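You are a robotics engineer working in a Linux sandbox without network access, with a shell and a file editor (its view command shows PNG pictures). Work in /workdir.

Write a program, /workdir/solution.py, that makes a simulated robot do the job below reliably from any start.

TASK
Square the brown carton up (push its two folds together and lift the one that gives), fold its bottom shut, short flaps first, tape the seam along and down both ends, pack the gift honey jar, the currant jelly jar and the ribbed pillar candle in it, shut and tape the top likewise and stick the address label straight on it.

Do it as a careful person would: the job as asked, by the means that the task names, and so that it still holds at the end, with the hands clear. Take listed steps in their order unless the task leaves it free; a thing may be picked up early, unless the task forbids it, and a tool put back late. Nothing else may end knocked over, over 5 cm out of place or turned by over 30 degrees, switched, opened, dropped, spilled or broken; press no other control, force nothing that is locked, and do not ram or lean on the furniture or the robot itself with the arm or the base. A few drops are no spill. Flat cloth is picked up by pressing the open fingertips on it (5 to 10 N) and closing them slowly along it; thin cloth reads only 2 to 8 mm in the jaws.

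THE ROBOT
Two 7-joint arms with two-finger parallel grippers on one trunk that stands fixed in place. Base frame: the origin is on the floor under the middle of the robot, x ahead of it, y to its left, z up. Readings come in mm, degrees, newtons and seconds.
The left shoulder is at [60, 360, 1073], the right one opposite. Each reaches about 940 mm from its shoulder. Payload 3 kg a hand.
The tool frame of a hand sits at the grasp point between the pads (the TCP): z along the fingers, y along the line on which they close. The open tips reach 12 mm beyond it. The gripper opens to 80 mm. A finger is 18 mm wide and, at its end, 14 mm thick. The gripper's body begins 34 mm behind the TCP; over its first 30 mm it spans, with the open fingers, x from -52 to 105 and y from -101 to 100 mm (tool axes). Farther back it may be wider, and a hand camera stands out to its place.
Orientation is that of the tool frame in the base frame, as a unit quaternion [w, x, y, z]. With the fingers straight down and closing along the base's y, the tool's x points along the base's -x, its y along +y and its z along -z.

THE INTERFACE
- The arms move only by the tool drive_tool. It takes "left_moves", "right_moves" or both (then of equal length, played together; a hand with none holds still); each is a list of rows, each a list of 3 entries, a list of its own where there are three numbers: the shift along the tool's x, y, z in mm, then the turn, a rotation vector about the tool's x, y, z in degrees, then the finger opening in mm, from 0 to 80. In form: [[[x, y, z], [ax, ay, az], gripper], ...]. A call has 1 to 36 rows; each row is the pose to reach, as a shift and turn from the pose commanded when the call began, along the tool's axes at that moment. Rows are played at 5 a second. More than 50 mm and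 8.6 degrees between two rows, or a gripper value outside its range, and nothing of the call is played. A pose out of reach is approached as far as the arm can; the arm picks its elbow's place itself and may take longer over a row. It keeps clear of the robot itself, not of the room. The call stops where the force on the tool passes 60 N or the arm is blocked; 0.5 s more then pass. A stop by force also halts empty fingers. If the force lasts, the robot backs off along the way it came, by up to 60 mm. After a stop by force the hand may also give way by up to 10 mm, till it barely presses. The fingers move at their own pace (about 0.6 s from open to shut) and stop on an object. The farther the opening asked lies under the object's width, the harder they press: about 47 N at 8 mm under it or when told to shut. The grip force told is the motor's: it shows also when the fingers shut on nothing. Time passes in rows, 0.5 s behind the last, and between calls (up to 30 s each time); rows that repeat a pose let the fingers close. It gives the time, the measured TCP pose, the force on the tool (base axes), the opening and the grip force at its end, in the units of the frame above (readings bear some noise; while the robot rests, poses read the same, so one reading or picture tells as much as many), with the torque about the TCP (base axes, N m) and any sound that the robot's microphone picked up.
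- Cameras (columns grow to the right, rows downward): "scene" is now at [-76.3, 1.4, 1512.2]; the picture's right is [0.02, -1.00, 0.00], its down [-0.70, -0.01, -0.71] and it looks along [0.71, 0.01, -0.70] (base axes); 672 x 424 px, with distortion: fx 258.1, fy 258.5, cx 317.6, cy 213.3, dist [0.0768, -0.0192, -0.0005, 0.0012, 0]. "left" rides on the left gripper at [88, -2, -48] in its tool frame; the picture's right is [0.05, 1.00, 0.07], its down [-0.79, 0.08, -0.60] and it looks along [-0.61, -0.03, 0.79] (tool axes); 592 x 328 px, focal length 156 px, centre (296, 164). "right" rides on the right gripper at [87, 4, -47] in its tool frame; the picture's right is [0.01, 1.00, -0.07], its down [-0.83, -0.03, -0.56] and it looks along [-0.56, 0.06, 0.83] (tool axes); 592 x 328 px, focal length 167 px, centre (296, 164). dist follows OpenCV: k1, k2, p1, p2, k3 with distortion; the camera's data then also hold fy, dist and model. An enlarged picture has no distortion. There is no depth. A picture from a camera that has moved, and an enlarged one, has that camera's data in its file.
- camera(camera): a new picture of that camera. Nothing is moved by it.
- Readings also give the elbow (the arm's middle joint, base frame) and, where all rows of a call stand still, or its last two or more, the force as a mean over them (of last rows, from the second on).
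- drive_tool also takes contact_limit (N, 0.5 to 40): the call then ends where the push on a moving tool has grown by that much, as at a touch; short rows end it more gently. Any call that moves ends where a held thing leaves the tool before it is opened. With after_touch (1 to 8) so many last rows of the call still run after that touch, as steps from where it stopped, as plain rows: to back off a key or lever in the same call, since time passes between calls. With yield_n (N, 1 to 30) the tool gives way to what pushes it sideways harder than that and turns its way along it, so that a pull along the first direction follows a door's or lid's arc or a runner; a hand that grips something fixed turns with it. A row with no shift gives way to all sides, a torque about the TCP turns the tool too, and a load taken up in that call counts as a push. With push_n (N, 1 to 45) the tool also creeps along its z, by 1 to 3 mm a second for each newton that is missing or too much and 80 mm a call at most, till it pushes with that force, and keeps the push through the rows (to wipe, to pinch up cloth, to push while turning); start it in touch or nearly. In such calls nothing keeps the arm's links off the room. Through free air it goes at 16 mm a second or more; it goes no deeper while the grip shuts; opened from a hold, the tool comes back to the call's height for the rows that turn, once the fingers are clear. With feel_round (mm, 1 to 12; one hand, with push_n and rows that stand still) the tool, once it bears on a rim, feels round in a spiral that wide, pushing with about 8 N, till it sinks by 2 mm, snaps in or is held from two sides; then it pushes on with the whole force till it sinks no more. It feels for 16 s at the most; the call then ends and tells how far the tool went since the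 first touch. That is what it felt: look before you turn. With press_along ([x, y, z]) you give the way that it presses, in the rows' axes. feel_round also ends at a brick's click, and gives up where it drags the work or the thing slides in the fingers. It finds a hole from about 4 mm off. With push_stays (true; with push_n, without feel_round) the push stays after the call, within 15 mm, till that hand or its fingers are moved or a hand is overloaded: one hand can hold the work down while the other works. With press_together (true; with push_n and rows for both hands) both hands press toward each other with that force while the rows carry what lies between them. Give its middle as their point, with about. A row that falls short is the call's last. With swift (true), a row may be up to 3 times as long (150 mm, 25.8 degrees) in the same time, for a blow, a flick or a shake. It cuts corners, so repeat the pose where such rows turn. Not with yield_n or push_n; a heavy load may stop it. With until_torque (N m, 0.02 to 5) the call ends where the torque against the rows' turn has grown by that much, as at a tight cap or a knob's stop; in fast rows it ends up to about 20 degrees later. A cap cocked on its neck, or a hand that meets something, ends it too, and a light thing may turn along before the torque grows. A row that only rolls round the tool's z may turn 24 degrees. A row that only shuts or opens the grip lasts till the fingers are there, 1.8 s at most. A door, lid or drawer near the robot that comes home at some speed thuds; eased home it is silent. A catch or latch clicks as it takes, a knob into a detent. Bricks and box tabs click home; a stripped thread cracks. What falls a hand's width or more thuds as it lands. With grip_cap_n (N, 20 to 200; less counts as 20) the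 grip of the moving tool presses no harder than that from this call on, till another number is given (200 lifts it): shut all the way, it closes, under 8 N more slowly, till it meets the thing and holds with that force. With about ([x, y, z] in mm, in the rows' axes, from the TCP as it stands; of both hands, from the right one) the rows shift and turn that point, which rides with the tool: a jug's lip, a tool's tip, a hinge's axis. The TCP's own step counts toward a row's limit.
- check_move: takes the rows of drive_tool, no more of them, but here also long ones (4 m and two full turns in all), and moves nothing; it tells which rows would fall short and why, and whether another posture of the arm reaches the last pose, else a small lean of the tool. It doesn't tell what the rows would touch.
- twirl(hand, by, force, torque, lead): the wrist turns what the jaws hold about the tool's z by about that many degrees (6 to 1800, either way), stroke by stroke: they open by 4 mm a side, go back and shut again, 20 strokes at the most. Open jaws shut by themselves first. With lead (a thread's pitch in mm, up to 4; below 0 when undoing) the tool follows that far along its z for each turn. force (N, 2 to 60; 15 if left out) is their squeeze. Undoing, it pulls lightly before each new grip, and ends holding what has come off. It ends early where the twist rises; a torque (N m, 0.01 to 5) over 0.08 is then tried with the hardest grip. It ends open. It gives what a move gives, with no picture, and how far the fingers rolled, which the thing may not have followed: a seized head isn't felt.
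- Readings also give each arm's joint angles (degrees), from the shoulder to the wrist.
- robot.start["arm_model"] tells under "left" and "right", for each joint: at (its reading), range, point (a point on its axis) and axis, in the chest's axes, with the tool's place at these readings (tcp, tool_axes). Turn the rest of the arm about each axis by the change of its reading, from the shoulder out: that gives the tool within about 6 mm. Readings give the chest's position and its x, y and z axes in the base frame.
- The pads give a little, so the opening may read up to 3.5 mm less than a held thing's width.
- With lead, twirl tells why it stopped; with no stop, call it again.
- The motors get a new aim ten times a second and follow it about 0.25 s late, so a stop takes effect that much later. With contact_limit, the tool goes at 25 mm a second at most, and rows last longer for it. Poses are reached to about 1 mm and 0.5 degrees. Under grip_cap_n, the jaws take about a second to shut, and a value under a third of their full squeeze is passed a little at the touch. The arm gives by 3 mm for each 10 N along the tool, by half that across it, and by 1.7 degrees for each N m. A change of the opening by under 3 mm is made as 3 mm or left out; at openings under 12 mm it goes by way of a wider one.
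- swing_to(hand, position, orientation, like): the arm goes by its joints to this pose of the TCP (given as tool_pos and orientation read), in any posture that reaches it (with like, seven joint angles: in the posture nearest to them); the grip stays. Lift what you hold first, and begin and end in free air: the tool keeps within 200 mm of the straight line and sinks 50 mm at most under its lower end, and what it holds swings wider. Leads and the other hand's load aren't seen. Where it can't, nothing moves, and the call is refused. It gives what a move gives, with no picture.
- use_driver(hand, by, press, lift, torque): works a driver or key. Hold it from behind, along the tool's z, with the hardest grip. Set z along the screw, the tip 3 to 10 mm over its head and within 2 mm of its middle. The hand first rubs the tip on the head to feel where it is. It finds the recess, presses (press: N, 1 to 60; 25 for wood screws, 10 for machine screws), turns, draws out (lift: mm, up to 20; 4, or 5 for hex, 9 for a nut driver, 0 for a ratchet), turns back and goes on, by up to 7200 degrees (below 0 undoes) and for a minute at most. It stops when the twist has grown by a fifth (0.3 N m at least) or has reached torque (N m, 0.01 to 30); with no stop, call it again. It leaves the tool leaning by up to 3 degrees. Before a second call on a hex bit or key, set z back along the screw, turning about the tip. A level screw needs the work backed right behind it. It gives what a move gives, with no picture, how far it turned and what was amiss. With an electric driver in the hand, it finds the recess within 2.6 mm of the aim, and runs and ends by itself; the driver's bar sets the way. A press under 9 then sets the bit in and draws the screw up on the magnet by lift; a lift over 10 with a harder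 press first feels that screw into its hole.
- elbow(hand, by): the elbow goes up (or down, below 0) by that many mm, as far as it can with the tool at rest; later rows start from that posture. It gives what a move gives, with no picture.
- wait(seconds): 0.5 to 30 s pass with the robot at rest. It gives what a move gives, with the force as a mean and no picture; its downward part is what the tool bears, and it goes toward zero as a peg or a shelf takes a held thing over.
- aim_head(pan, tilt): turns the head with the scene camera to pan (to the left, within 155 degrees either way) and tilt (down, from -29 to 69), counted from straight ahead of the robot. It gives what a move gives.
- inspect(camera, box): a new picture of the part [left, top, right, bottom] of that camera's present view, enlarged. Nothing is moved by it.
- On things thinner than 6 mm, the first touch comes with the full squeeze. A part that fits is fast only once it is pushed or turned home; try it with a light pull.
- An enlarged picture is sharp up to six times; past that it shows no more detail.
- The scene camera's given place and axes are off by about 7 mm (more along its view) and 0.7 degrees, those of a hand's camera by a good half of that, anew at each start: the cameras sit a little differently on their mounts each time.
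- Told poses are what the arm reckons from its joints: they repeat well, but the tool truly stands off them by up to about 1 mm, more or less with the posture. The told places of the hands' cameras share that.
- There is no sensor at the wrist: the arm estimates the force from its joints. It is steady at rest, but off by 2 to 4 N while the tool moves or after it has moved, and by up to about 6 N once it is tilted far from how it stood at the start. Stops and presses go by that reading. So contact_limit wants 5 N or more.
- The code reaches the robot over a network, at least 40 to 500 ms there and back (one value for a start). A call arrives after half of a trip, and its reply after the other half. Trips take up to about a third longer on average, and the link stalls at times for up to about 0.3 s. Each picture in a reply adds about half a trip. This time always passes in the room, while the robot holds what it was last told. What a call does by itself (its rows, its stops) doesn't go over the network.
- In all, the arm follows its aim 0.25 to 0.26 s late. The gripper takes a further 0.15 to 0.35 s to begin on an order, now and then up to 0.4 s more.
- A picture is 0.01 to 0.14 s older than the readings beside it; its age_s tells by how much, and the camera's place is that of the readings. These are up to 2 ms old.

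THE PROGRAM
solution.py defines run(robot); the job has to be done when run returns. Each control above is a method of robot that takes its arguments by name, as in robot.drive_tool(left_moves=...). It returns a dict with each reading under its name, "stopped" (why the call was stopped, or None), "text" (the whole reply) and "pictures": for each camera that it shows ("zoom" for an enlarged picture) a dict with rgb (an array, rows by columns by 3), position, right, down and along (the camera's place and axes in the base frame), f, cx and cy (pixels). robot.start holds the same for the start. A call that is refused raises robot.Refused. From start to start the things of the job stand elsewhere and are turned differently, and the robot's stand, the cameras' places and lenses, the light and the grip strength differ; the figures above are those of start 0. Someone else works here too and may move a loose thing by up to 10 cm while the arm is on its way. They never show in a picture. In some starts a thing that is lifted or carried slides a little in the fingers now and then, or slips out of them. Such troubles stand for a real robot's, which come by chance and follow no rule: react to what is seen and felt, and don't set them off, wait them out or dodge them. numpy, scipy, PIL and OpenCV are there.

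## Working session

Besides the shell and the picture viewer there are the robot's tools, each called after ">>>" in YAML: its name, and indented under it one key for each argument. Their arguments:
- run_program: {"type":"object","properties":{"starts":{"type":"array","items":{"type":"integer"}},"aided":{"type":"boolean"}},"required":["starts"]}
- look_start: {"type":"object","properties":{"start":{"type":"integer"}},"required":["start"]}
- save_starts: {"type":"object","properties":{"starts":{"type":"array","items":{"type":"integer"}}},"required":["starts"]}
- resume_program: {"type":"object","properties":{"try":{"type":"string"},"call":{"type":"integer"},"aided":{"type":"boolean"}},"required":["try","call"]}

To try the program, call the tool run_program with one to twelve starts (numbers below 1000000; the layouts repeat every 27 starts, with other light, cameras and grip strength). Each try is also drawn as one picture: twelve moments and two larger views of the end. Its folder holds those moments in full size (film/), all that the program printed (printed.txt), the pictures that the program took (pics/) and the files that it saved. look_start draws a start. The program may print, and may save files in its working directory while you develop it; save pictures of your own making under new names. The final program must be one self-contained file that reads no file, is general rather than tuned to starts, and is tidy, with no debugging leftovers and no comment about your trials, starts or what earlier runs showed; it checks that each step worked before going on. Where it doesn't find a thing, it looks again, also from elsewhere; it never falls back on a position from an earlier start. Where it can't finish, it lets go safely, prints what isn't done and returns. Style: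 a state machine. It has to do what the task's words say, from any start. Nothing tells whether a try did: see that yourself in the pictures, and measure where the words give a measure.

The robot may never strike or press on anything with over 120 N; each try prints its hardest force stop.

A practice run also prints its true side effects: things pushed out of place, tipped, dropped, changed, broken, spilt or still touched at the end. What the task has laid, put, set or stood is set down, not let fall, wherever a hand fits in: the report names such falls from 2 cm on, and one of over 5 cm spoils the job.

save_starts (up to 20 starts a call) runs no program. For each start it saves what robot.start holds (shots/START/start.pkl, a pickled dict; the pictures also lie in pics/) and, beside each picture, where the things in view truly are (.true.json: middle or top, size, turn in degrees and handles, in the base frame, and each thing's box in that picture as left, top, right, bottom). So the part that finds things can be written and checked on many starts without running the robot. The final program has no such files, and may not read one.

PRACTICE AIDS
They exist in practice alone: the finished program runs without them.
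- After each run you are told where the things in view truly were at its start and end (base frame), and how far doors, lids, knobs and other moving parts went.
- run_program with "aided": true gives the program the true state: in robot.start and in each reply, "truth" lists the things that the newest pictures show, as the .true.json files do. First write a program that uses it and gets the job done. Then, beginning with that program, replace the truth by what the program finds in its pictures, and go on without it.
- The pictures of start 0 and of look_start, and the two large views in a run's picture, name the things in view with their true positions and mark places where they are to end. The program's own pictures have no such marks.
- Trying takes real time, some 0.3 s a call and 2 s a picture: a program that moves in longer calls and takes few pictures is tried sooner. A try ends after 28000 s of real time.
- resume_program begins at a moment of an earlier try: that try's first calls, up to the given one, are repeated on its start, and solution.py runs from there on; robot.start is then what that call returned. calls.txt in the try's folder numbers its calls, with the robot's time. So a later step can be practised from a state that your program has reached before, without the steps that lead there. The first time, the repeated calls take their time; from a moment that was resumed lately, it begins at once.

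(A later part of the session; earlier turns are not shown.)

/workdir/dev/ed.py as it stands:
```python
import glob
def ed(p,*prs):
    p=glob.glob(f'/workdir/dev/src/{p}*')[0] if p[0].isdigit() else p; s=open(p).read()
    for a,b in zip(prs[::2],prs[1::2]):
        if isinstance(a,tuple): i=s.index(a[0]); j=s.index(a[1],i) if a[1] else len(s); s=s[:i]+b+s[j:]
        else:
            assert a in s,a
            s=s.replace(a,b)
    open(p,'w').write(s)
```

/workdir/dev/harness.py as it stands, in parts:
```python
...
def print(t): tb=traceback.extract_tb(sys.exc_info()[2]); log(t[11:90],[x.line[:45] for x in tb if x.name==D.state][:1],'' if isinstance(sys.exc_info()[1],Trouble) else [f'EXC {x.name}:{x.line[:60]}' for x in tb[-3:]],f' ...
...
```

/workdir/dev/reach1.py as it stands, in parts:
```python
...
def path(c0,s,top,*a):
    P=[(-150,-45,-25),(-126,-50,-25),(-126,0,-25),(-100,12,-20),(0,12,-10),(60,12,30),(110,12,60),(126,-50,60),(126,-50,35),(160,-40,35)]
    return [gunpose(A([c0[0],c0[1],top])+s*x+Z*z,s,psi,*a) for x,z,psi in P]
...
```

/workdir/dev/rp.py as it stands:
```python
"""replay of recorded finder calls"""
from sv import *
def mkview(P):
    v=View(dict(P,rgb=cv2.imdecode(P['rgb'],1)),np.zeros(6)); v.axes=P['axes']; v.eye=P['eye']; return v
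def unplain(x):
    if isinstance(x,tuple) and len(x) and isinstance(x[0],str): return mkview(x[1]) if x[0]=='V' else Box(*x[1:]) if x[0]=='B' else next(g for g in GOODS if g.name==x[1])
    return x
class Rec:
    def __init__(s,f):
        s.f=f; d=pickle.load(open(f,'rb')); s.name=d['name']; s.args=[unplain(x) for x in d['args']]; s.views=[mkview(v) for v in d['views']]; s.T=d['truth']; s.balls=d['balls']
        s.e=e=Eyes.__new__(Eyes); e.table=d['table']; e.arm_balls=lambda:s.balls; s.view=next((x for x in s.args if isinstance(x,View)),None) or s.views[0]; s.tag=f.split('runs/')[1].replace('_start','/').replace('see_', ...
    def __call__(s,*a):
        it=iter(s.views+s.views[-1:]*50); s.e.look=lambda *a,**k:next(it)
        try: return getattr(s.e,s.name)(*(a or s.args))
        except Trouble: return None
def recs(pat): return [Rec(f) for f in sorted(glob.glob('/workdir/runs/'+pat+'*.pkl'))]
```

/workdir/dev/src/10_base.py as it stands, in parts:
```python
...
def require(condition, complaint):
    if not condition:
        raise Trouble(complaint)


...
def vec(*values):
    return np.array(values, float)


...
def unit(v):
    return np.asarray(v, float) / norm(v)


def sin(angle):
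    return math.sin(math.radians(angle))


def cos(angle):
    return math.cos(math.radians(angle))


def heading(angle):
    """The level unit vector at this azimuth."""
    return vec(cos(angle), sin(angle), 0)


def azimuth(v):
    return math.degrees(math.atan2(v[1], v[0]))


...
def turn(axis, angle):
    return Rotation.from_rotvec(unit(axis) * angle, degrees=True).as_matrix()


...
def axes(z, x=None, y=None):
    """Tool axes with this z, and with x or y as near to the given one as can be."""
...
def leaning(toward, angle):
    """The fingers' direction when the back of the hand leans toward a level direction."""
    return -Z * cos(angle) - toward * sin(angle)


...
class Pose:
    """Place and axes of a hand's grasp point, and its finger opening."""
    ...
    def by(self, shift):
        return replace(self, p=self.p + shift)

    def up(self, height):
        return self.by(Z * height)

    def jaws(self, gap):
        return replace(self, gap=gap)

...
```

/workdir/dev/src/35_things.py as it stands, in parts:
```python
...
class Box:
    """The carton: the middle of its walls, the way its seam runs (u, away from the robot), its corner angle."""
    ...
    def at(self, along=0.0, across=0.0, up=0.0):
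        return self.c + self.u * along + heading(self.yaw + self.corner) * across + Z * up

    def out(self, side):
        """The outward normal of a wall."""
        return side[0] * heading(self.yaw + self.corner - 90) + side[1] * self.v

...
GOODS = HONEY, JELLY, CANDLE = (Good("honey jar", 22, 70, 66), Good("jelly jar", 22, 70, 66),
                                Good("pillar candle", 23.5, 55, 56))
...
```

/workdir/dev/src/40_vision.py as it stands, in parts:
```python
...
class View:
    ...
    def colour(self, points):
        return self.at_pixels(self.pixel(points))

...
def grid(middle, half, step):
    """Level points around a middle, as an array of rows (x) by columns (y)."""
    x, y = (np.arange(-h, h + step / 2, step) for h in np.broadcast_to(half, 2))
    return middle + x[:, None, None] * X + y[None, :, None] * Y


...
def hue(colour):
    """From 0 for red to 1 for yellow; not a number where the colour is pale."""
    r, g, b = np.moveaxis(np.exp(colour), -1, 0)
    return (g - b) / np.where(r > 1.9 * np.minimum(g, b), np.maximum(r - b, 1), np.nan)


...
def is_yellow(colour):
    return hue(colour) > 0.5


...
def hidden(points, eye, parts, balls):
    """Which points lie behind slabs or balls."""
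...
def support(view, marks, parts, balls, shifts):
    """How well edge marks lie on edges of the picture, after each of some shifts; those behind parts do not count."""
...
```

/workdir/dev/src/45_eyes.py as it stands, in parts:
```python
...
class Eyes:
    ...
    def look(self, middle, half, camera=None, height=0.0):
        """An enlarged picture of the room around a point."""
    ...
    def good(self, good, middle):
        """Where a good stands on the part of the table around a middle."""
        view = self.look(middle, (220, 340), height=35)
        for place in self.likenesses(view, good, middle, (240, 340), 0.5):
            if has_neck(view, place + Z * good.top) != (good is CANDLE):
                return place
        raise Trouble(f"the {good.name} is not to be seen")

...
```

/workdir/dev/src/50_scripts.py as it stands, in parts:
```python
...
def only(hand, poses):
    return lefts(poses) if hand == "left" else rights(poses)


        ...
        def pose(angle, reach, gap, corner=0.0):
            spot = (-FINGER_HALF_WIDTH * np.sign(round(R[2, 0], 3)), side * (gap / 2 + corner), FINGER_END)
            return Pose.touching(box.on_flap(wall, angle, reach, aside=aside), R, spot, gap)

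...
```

```bash
cd /workdir/dev && python - <<'EOF'
from ed import ed
ed('50','p = grasp.p + (end - grasp.p) * share\n','p = grasp.p + (end - grasp.p) * share ** 2\n','box.at(0, -73.5,','box.at(0, -77.5,',
'''def nudged(''','''def righting_script(hand, fallen, height, goal, lean, yaw):
    """A hand that leans toward the top of a fallen good takes it, swings it upright and stands it at goal.

    Of fallen, c is the good's middle and u points to its top; on the way the hand also turns by yaw.
    """
    grasp = Pose(fallen.at(4), axes(leaning(fallen.u, lean), x=fallen.u * np.sign(45 - lean)), 0)
    end = Pose(goal + Z * (height / 2 + 4), turn(Z, yaw) @ turn(fallen.v, -90) @ grasp.R, 0)
    before, after = (pose.by(-pose.R[:, 2] * 60).jaws(80) for pose in (grasp, end))
    return {"approach": only(hand, [before.up(70), before]),
            "reach": only(hand, [grasp.jaws(80)]),
            "carry": only(hand, [grasp.up(15), grasp.up(35), end.up(25), end.up(14)]),
            "leave": only(hand, [end.jaws(80), after, after.up(80)])}


def nudged(''')
ed('35','''    """A thing to pack: the radius and height of its round top, and the height at which it is gripped."""''','''    """A thing to pack: the radius and height of its round top, the height of the grip, the radius of its body."""''',
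'''    grip: float
''','''    grip: float
    body: float
''','22, 70, 66)','22, 70, 66, 25)','23.5, 55, 56)','23.5, 55, 56, 23.5)')
ed('40','''def is_yellow(colour):
    return hue(colour) > 0.5
''','''def is_yellow(colour):
    return hue(colour) > 0.5


COLOURED = {HONEY: is_yellow, JELLY: is_red, CANDLE: is_yellow}
''','''def search_slabs''','''def lying_outline(box, good, eye):
    """Edge marks of a good that lies along u with its middle at c, as an eye sees it."""
    sight = eye - box.c
    front = unit(sight - box.u * (sight @ box.u))
    side, half = np.cross(box.u, front), good.top / 2
    marks = [(box.at(along) + side * radius, box.u)
             for along in np.linspace(-0.8, 0.8, 9) * half for radius in (-good.body, good.body)]
    marks += [(box.at(end) + (side * cos(angle) + front * sin(angle) * -np.sign(end * sight @ box.u)) * good.radius,
               side * sin(angle) + front * cos(angle) * np.sign(end * sight @ box.u))
              for end in (-half, half) for angle in range(30, 151, 15)]
    return np.array(marks).transpose(1, 0, 2)


def search_slabs''')
ed('45','good.radius, is_red if good is JELLY else is_yellow, least)','good.radius, COLOURED[good], least)',
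'''    def bare_places''','''    def fallen_good(self, good, middle, others):
        """A good that lies on its side near a place: its middle, and as u the way to its top."""
        def lying(yaw):
            box = Box(middle + Z * good.body, yaw)
            back = np.array([box.at(along * good.top, across) + unit(view.eye - box.c) * 20
                             for along in (-0.4, -0.2, 0, 0.2, 0.4) for across in (-14, -7, 0, 7, 14)])
            colours = view.colour(back + shifts[:, None])
            coloured = COLOURED[good](colours)
            score = support(view, lying_outline(box, good, view.eye), np.zeros((0, 3 + 1, 3)), balls[:0], shifts)
            i = np.argmax(score := score * np.minimum(1, 2.5 * coloured.mean(1)))
            hues = np.where(coloured[i], hue(colours[i]), -1)
            return score[i], Box(box.c + shifts[i], yaw + 180 * (np.median(hues[:5]) > np.median(hues[-5:])))

        view, shifts = self.look(middle, 190), grid(np.zeros(3), 180, 2).reshape(-1, 3)
        balls = np.array([[*other + Z * 35, 38] for other in others]).reshape(-1, 4)
        shifts = shifts[~hidden(middle + Z * good.body + shifts, view.eye, np.zeros((0, 4, 3)), balls)]
        score, box = max(map(lying, range(0, 180, 5)), key=lambda found: found[0])
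        self.fit = score
        require(score > 0.5, f"the {good.name} is not to be seen, standing or lying")
        return box

    def bare_places''')
ed('45','np.zeros((0, 3 + 1, 3))','NO_SLABS','np.zeros((0, 4, 3))','NO_SLABS')
ed('40','RIGHT_FLAP = slice(10, 11)\n','RIGHT_FLAP = slice(10, 11)\nNO_SLABS = np.zeros((0, 4, 3))\n')
EOF
cat > /tmp/t.py <<'EOF'
import sys; sys.path.insert(0,'/workdir/dev')
from rp import *
for r in recs('084_start0/see_005[24]_good_jel')+recs('084_start0/see_002?_good_jel')+recs('084_start[123]/see_002?_good_jel'):
    T={g:vec(*next(t for k,t in r.T.items() if g.name in k)['centre'][:2],r.e.table) for g in GOODS}; r.name='fallen_good'; t0=time.time(); out=[]
    for g in GOODS:
        b=r(g,T[g]+vec(10,-40,0),[p for k,p in T.items() if k is not g]); out.append((b and (b.c-T[g])[:2],b and b.yaw,round(float(r.e.fit),2)))
    v=r.view; d=heading(azimuth(v.eye-T[HONEY]))
    print(r.tag[:11],*out,[np.round(hue(v.colour(np.array([T[g]+d*23+Z*h for h in (64,52,45,5)]))),2).tolist() for g in GOODS[:2]],round(time.time()-t0))
print([t for k,t in r.T.items() if 'jar' in k or 'candle' in k][0:3:2])
EOF
python /tmp/t.py 2>&1 | sed -E 's/([0-9]\.[0-9]{2})[0-9]+/\1/g; s/array//g'
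```

```text
084/0/0052_ (([8., 0.]), np.int64(15), 0.77) (([2., 2.]), np.int64(90), 0.73) (([4., 0.]), np.int64(195), 0.82) [[0.66, 0.63, 0.63, 0.62], [nan, -0.17, -0.18, nan]] 15
084/0/0054_ (([12., -2.]), np.int64(0), 0.75) (([6., 0.]), np.int64(85), 0.76) (([10.,  0.]), np.int64(5), 0.9) [[0.66, 0.64, 0.63, nan], [-0.15, -0.15, -0.18, nan]] 16
084/0/0029_ (([8., 0.]), np.int64(15), 0.77) (([10., -4.]), np.int64(0), 0.83) (([4., 0.]), np.int64(195), 0.82) [[0.67, 0.63, 0.62, 0.63], [0.05, 0.07, 0.05, 0.20]] 16
084/1/0029_ (([10., -2.]), np.int64(355), 0.9) (([14., -4.]), np.int64(10), 0.89) (([ 6., -2.]), np.int64(180), 0.94) [[0.70, 0.63, 0.62, 0.60], [0.05, nan, nan, 0.40]] 15
084/2/0029_ (([10., -4.]), np.int64(355), 0.88) (([10.,  0.]), np.int64(15), 0.87) (([ 4., -2.]), np.int64(0), 0.97) [[0.64, 0.60, 0.57, 0.62], [0.0, nan, nan, 0.0]] 15
084/3/0029_ (([10.,  0.]), np.int64(355), 0.88) (([10., -2.]), np.int64(10), 0.86) (([4., 0.]), np.int64(180), 0.95) [[0.68, 0.62, 0.62, 0.68], [0.10, 0.12, 0.10, 0.40]] 16
[{'name': 'gift honey jar', 'centre': [690.0, -37.0, 774.0], 'size': [52.0, 52.0, 70.0], 'yaw': 170.0, 'tilt': 0, 'foot_top_z': [739.0, 809.0]}, {'name': 'ribbed pillar candle', 'centre': [598.0, 13.0, 769.0], 'size': [48.0, 48.0, 60.0], 'yaw': 45.0, 'tilt': 0, 'foot_top_z': [739.0, 799.0]}]
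```

```bash
cd /workdir/dev; ls; wc -l src/*.py
```

```text
aid.py
arm.py
b.py
bak
cam.py
common.py
e.py
ed.py
harness.py
kin.py
last.sh
lay.py
lays.py
ld.py
lg.sh
lib0.py
lint.py
log.txt
lt.sh
mk.sh
mont.py
off.py
old_roll.py
pv.py
reach1.py
reach2.py
rp.py
src
st.py
sv.py
t1.py
t2.py
t3.py
t4.py
t5.py
tg.py
tr.sh
   117 src/10_base.py
    92 src/20_arm.py
   224 src/30_bot.py
    64 src/35_things.py
   285 src/40_vision.py
   243 src/45_eyes.py
   310 src/50_scripts.py
   146 src/55_tape.py
    47 src/57_label.py
   106 src/58_room.py
   566 src/60_job.py
  2200 total
```

```bash
cd /workdir/dev; cat src/60_job.py | head -420
```

```text
# ---------------------------------------------------------------- the job

SIDES = ((1, 1), (-1, 1), (1, -1), (-1, -1))
IN_CARTON = {HONEY: (47, -8, 180), JELLY: (-52, -8, 0), CANDLE: (-3, 42, -90)}
FLAT_HEIGHT = 13.2
TRIES, VISITS = 3, 16

# Where to go on after trouble in a state; other states are simply tried again.
AGAIN = {"clear_way": "survey", "nudge": "survey", "square": "survey", "stand_up": "find_tube",
         "spread": "find_carton", "fold_short": "find_carton", "fold_long": "find_carton", "hold_shut": "find_carton",
         "tape": "find_carton", "check_tape": "find_carton", "turn_over": "find_side_up",
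         "take_label": "make_room", "stick_label": "check_label", "check_label": "make_room"}


class Job:
    """The state machine. Each state does one step, checks it and names the next state."""

    def __init__(self, robot):
        self.bot = Bot(robot)
        self.eyes = Eyes(self.bot)
        self.troubles, self.visits = Counter(), Counter()
        self.undone = ["squaring the carton", "taping its bottom", "packing", "taping its top", "labelling"]
        self.unpacked = list(GOODS)
        self.goods = {}
        self.held = None
        self.flaps = self.aimed_flaps = UPRIGHT

    def run(self):
        state = "prepare"
        while state != "end":
            state = self.step(state)
        print("Not done: " + ", ".join(self.undone) if self.undone else "The parcel is ready.")

    def step(self, state):
        self.visits[state] += 1
        try:
            require(self.visits[state] <= VISITS, "the work does not get on")
            return getattr(self, state)()
        except Exception as trouble:
            print(f"Trouble in {state}: {trouble}")
        stage = state, len(self.undone), len(self.unpacked)
        self.troubles[stage] += 1
        again = self.troubles[stage] < TRIES
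        backed_off = self.back_off(["right"] if again and state == "fetch_gun" else HANDS)
        return AGAIN.get(state, state) if again and backed_off else "end"

    def done(self, part):
        self.undone = [other for other in self.undone if other != part]

    @property
    def bottom_shut(self):
        return "taping its bottom" not in self.undone

    # ------------------------------------------------------------ helpers of several states

    def back_off(self, hands):
        """Puts back what is held, and takes hands away from the work. Tells whether that went well."""
        bot = self.bot
        for _ in range(TRIES):
            try:
                bot.call("wait", seconds=1)
                if self.held:
                    self.put_back()
                for hand in hands:
                    bot.settle(hand)
                    if bot.aim[hand].gap < 3:
                        bot.jaws(hand, min(80, bot.gap(hand) + 16))
                bot.move(**{hand: [bot.aim[hand].up(np.clip(bot.floor + 230 - bot.aim[hand].p[2], 0, 130))]
                            for hand in hands}, step=15)
                bot.park(*hands)
                return True
            except Trouble as trouble:
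                print(f"Trouble in backing off: {trouble}")
        return False

    def holding(self, hand, *parts):
        """Notes that a hand holds a thing, which it will carry through these parts of a script."""
        self.held = hand, [pair[HANDS.index(hand)] for part in parts for pair in part]

    def put_back(self):
        """Takes the held thing back along its way, from the nearest pose of that on."""
        (hand, way), self.held = self.held, None
        if self.bot.gap(hand) > 2:
            here = self.bot.aim[hand]
            nearest = min(range(len(way)), key=lambda i: here.steps_to(way[i], 5, 2))
            self.bot.go(hand, here.up(max(0, way[nearest].p[2] - here.p[2])), *way[nearest::-1], step=20, hold=2)
            self.set_down(hand, 60)

    def set_down(self, hand, depth):
        require(self.bot.touch(hand, -Z * depth), "nothing is felt under the thing to set down")
        self.held = None
        self.bot.jaws(hand, min(80, self.bot.gap(hand) + 18))

    def see(self, *likely):
        """Finds the upright carton anew, and gives the angles of its upper flaps."""
        self.box, self.flaps = self.eyes.seek("right", self.eyes.upright_carton, self.box, likely or [self.flaps])
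        return self.flaps

    def due(self):
        """The state that the open carton's flaps call for."""
        near, far, left, right = self.flaps
        if min(near, far) > 40:
            return "fold_long"
        if right > -45 or (self.bottom_shut and left > -40):
            return "spread"
        return "pack" if self.bottom_shut and self.unpacked else "fold_short"

    def find_goods(self):
        """Looks where the goods stand now; one that stays hidden is taken to be where it was last seen."""
        middle = vec(BENCH[0], self.label.c[1] + 90, self.eyes.table)
        for good in self.unpacked:
            with suppress(Trouble):
                self.goods[good] = self.eyes.seek("left", self.eyes.good, good, middle)
            require(good in self.goods, f"the {good.name} is not to be seen")

    def others(self, good):
        return [place for other, place in self.goods.items() if other is not good]

    def grips(self, hand, good, yaws):
        """The poses in which a hand can take a good without touching its neighbours."""
        place = self.goods[good]
        posts = np.vstack([self.layout.fixtures, goods_posts(self.others(good))])
        inward = heading(azimuth(SHOULDERS[hand] - place[:2]))
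        tilt = turn(np.cross(Z, inward), np.interp(stretch(hand, place), [740, 850], [0, 30]))
        poses = [Pose(place + Z * good.grip, tilt @ axes(-Z, x=heading(yaw)), 66) for yaw in yaws]
        return [(yaw, pose.jaws(0)) for yaw, pose in zip(yaws, poses) if room(hand_balls({"grip": lefts([pose])}), posts).min() > 4]

    def carry(self, good, goal, scripts):
        """Takes a good to its goal by one of the scripts, unless it has been moved meanwhile. Tells whether it did."""
        bot = self.bot
        script = bot.begin(scripts)
        (hand, _), = lanes(script).items()
        bot.both(script["approach"], hold=1)
        was = self.goods[good]
        now = self.eyes.good_below(hand, good, was, 125, self.others(good))
        if norm(now - was) > 14:
            self.goods[good] = now
            bot.park()
            return False
        bot.gently(script["reach"], 8)
        bot.jaws(hand, 0, grip_cap_n=28)
        require(abs(bot.gap(hand) - 2 * good.radius) < 7, f"the {good.name} is not in the jaws")
        self.holding(hand, script["lift"], script["carry"])
        bot.both(script["lift"], step=10, hold=1)
        bot.both(script["carry"], step=25)
        bot.both(script["lower"], step=20, hold=2)
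        require(bot.gap(hand) > good.radius, f"the {good.name} has left the jaws")
        self.set_down(hand, 45)
        self.part_with(hand, good, goal, script["leave"])
        bot.shift(hand, Z * 130)
        bot.park()
        return True

    def part_with(self, hand, good, place, leave):
        """Takes the open hand off a good, and strips the good off on the ground if it comes up with a finger."""
        down = self.bot.aim[hand]
        for deeper in (3, 7, 12, 16):
            self.bot.go(hand, down.up(-deeper), step=5, contact_limit=12)
            self.bot.both(leave, step=12, hold=2)
            with suppress(Trouble):
                self.eyes.good_below(hand, good, place, 18)
                self.goods[good] = place
                return
        raise Trouble(f"the {good.name} does not stand where it was set down")

    def move_aside(self, good, balls, handy):
        """Stands a good on bare table clear of some balls; where handy, within the right hand's reach."""
        place, edge = self.goods[good], self.layout.edge
        view = self.eyes.look(vec(edge.c[0] + 150, 230, self.eyes.table), (180, 330))
        places = [p for p in self.eyes.bare_places(view, edge, vec(edge.c[0], -80, 0))
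                  if stretch("left", p) < 740 and all(norm(p - other) > 85 for other in self.goods.values())]
        places = [p for p, spare in zip(places, room(balls, goods_posts(places))) if spare > 22]
        require(places, f"there is no room for the {good.name}")
        goal = min(places, key=lambda p: max(740, stretch("right", p)) + 0.05 * norm(p - place))
        require(not handy or stretch("right", goal) < stretch("right", place) - 10, f"the {good.name} is out of reach")
        self.carry(good, goal, [carry_script("left", grip, grip.by(goal - place), 100)
                                for _, grip in self.grips("left", good, (180, 150, 210, 120, 90, 240, 0))])

    # ------------------------------------------------------------ states: getting ready

    def prepare(self):
        """Shows the fingers to the cameras, to learn how these sit."""
        bot, eyes, sightings = self.bot, self.eyes, []
        for pair in bot.begin([showing_script(20 * (self.visits["prepare"] - 1))])["show"]:
            bot.both([pair], hold=2)
            sightings += eyes.sight_fingers("scene", "left") + eyes.sight_fingers("scene", "right")
        require(eyes.calibrate("scene", sightings) >= 5, "the head camera does not make out the fingers")
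        for hand in HANDS:
            eyes.calibrate(hand, eyes.sight_fingers(hand, hand))
        bot.park()
        return "feel_table"

    def feel_table(self):
        bot, eyes = self.bot, self.eyes
        over = Pose(eyes.seek("right", eyes.flat_carton).at(80, 0, 70), axes(-Z, y=heading(70)), 80)
        bot.both(bot.begin([{"down": rights([over.up(110), over])}])["down"], hold=2)
        require(bot.touch("right", -Z * 100), "the table is not felt")
        eyes.table = bot.pose("right").p[2] - FINGER_END - FLAT_HEIGHT
        bot.floor = eyes.table + 60
        bot.shift("right", Z * 120)
        bot.park()
        return "survey"

    def survey(self):
        """Finds all things, and what has to be moved before the carton can be opened."""
        eyes = self.eyes
        self.flat = eyes.seek("right", lambda: eyes.lying_carton(eyes.flat_carton()))
        self.label = eyes.seek("left", eyes.label)
        self.layout = Layout(eyes.seek("right", eyes.table_edge, self.flat), self.label, eyes.seek("right", eyes.gun))
        self.find_goods()
        self.opening = next((opening for opening in islice(self.layout.openings(self.flat), 25)
                             if self.bot.plan([lanes(opening.nudge or square_script(self.flat, opening.lying))]).margin > 2), None)
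        require(self.opening, "there is no room to open the carton")
        self.needed = np.vstack([self.opening.balls, self.layout.work_balls])
        self.in_way = [good for good, spare in zip(self.goods, room(self.needed, goods_posts(self.goods.values()))) if spare < 12]
        return "clear_way" if self.in_way else "nudge" if self.opening.nudge else "square"

    def clear_way(self):
        self.move_aside(min(self.in_way, key=lambda good: stretch("left", self.goods[good])), self.needed, False)
        return "survey"

    def approach_flat(self, script):
        """Brings the hands over the flat carton. Tells whether that still lies as it did."""
        self.bot.both(self.bot.begin([script])["approach"][:1], hold=1)
        now = self.eyes.lying_carton(self.flat)
        require(max(norm(now.at(along) - self.flat.at(along)) for along in (-110, 270)) < 6, "the carton has been moved")
        self.bot.both(script["approach"][1:], hold=2)

    def nudge(self):
        bot, script = self.bot, self.opening.nudge
        self.approach_flat(script)
        bot.gently(script["push"], 14)
        bot.both(script["leave"], step=20)
        bot.park()
        return "survey"

    # ------------------------------------------------------------ states: the carton

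    def square(self):
        bot, lying = self.bot, self.opening.lying
        script = square_script(self.flat, lying)
        self.approach_flat(script)
        bot.both(script["land"], step=8, hold=1)
        bot.both(script["squeeze"], step=5, hold=2)
        bot.both(script["give"], step=12, hold=1)
        bot.both(script["open"], step=12, hold=1)
        bot.both(script["clear"])
        bot.both(script["lean"], step=10)
        bot.both(script["crease"], step=3, contact_limit=14)
        bot.both(script["leave"], step=10)
        bot.park()
        self.lying = self.eyes.seek("right", self.eyes.lying_carton, replace(lying, corner=80), (15, 15, 6, 12))
        require(self.lying.corner > 55, "the carton has not opened")
        return "stand_up"

    def stand_up(self):
        bot = self.bot
        self.box = Box(self.layout.spot + heading(WORK_YAW) * 15 + Z * ON_FLAPS, WORK_YAW, self.lying.corner)
        script = bot.begin([stand_script(self.lying, self.box, slant) for slant in (20, 30, 12)])
        bot.both(script["approach"])
        bot.gently(script["reach"], 8)
        bot.jaws("right", 0, grip_cap_n=25)
        require(bot.gap("right") > 2, "the flap is not in the jaws")
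        self.holding("right", script["raise"])
        bot.both(script["raise"], hold=2)
        bot.both(script["set down"], step=6, hold=1)
        self.held = None
        bot.jaws("right", 30)
        bot.both(script["leave"])
        bot.park()
        return "find_tube"

    def find_tube(self):
        """Looks whether the opened carton stands or still lies."""
        eyes = self.eyes
        with suppress(Trouble):
            self.lying = eyes.lying_carton(self.lying, (15, 15, 6, 4))
        lying_fit = eyes.fit
        with suppress(Trouble):
            self.see(UPRIGHT)
        require(max(lying_fit, eyes.fit) > 0.4, "the opened carton is not to be seen")
        if lying_fit > eyes.fit:
            return "stand_up"
        self.done("squaring the carton")
        return "spread"

    def find_carton(self):
        """Looks how far a broken-off step has got with the flaps."""
        self.see(*set(product(*zip(self.flaps, self.aimed_flaps))))
        if self.eyes.is_shut(self.box):
            self.see(SHUT)
            return "hold_shut"
        return self.due()

    def spread(self):
        bot, found = self.bot, self.box
        self.box = Box(vec(*self.layout.spot[:2], found.c[2]), WORK_YAW + 90 - found.corner, found.corner)
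        self.aimed_flaps = FLARED if self.bottom_shut else ONE_OUT
        script = bot.begin([spread_script(found, self.box, self.bottom_shut)])
        bot.both(script["approach"])
        bot.gently(script["straddle"], 8)
        bot.jaws("left", 0, grip_cap_n=25)
        bot.both(script["draw"], step=10, hold=2)
        bot.bear("left", 14)
        bot.both(script["enter"], step=25)
        bot.gently(script["bend right"])
        bot.both(script["off right"], step=20)
        if self.bottom_shut:
            bot.both(script["anchor"], step=15, hold=2)
            bot.bear("right", 30)
        bot.jaws("left", 44)
        if self.bottom_shut:
            bot.gently(script["bend left"])
            bot.both(script["off left"], step=20)
            bot.gently(script["bend near"])
        bot.both(script["leave"], step=25)
        bot.park()
        self.see(self.aimed_flaps)
        require(self.due() != "spread", "the long flaps have not stayed open")
        return self.due()

    def fold_short(self):
        bot, found = self.bot, self.box
        goals = [Box(vec(*self.layout.spot[:2], found.c[2]), WORK_YAW + more) for more in (0, -4)]
        self.aimed_flaps = *SPRUNG[:2], *self.flaps[2:]
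        creased = self.flaps[0] - self.flaps[1]
        first, second = HANDS if (creased > 0 if abs(creased) > 35 else found.corner > 90) else HANDS[::-1]
        scripts = [short_flaps_script(found, goal, first, self.bottom_shut, 106 if self.bottom_shut else 112) for goal in goals]
        script = bot.begin(scripts)
        self.box = goals[scripts.index(script)]
        bot.both(script["approach"])
        bot.gently(script["straddle"], 8)
        bot.jaws(second, 0, grip_cap_n=25)
        bot.both(script["draw"], step=10, hold=2)
        bot.both(script["behind first"], step=25)
        bot.bear(second, 16)
        bot.gently(script["tip first"])
        bot.both(script["square"], step=5, hold=1)
        self.crease_between_walls(script, second)
        bot.both(script["anchor"], step=15, hold=2)
        bot.bear(first, 26)
        bot.jaws(second, 16)
        bot.both(script["behind second"], step=25)
        bot.gently(script["crease second"])
        bot.both(script["leave"], step=20)
        bot.park()
        self.see(self.aimed_flaps)
        require(self.due() == "fold_long", "the short flaps have not stayed folded")
        return "fold_long"

    def crease_between_walls(self, script, holder):
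        """A short flap jams unless the carton is quite square; then the holding hand tries a little to either side."""
        for aside in (9, -18, 0):
            self.bot.bear(holder, 16)
            if not self.bot.both(script["crease first"], step=10, hold=2, contact_limit=26):
                return
            self.bot.both(script["tip first"][-1:], step=10)
            self.bot.shift(holder, self.box.v * aside, step=4)
        raise Trouble("the short flap jams")

    def fold_long(self):
        bot, self.aimed_flaps = self.bot, SPRUNG
        script = bot.begin([long_flaps_script(self.box, self.flaps, sides, pitch) for pitch in (0, 15) for sides in SIDES])
        bot.both(script["approach"], step=30)
        bot.gently(script["keep"])
        bot.bear("right", 26)
        bot.gently(script["fold left"])
        bot.bear("left", 22)
        bot.both(script["behind right"], step=25)
        bot.gently(script["fold right"])
        bot.bear("right", 18)
        bot.both(script["release"], step=20)
        bot.gently(script["fork"])
        bot.bear("left", 18)
        bot.both(script["leave"], step=30)
        bot.park("right")
        self.see(SHUT)
        require(self.eyes.is_shut(self.box), "the long flaps are not held shut")
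        return "fetch_gun"

    def hold_shut(self):
        """Takes hold of flaps that a first try at taping keeps nearly shut."""
        bot, fork = self.bot, fork_pose(self.box, 90, 36)
        script = bot.begin([{"approach": lefts([fork.up(60)]), "fork": lefts([fork.up(-4)]),
                             "later": lefts([brace_pose(self.box, 0)])}])
        bot.both(script["approach"])
        bot.gently(script["fork"])
        bot.bear("left", 18)
        return "fetch_gun"

    def turn_over(self):
        bot, box, spot = self.bot, self.box, self.layout.spot
        goals = [Box(spot + vec(0, aside, ON_BOTTOM), yaw) for aside, yaw in ((-20, -20), (-40, -14))]
        scripts = [flip_script(box, goal, (16, 0), kind) for goal in goals for kind in (0, 1, -1)]
        script = bot.begin(scripts)
        bot.both(script["approach"], step=30)
        bot.both(script["brace"], step=4, hold=2)
        bot.bear("left", 30)
        bot.both(script["reach"], step=5, hold=2)
        bot.jaws("right", 0, grip_cap_n=25)
        require(bot.gap("right") > 2, "the flap is not in the jaws")
        bot.both(script["clear"], step=25, hold=1)
        self.holding("right", script["roll"])
        bot.both(script["roll"], step=20, hold=1)
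        bot.both(script["set down"], step=8, hold=2)
        self.held = None
        bot.jaws("right", 24)
        bot.both(script["leave"], step=12, hold=1)
        bot.park()
        self.box = goals[scripts.index(script) // 3]
        return "find_side_up"

    def find_side_up(self):
        """Looks whether the taped side is up or down; the outline is the same either way."""
        def standing(height):
            return replace(self.box, c=vec(*self.box.c[:2], self.eyes.table + height))

        self.box = standing(ON_BOTTOM)
```

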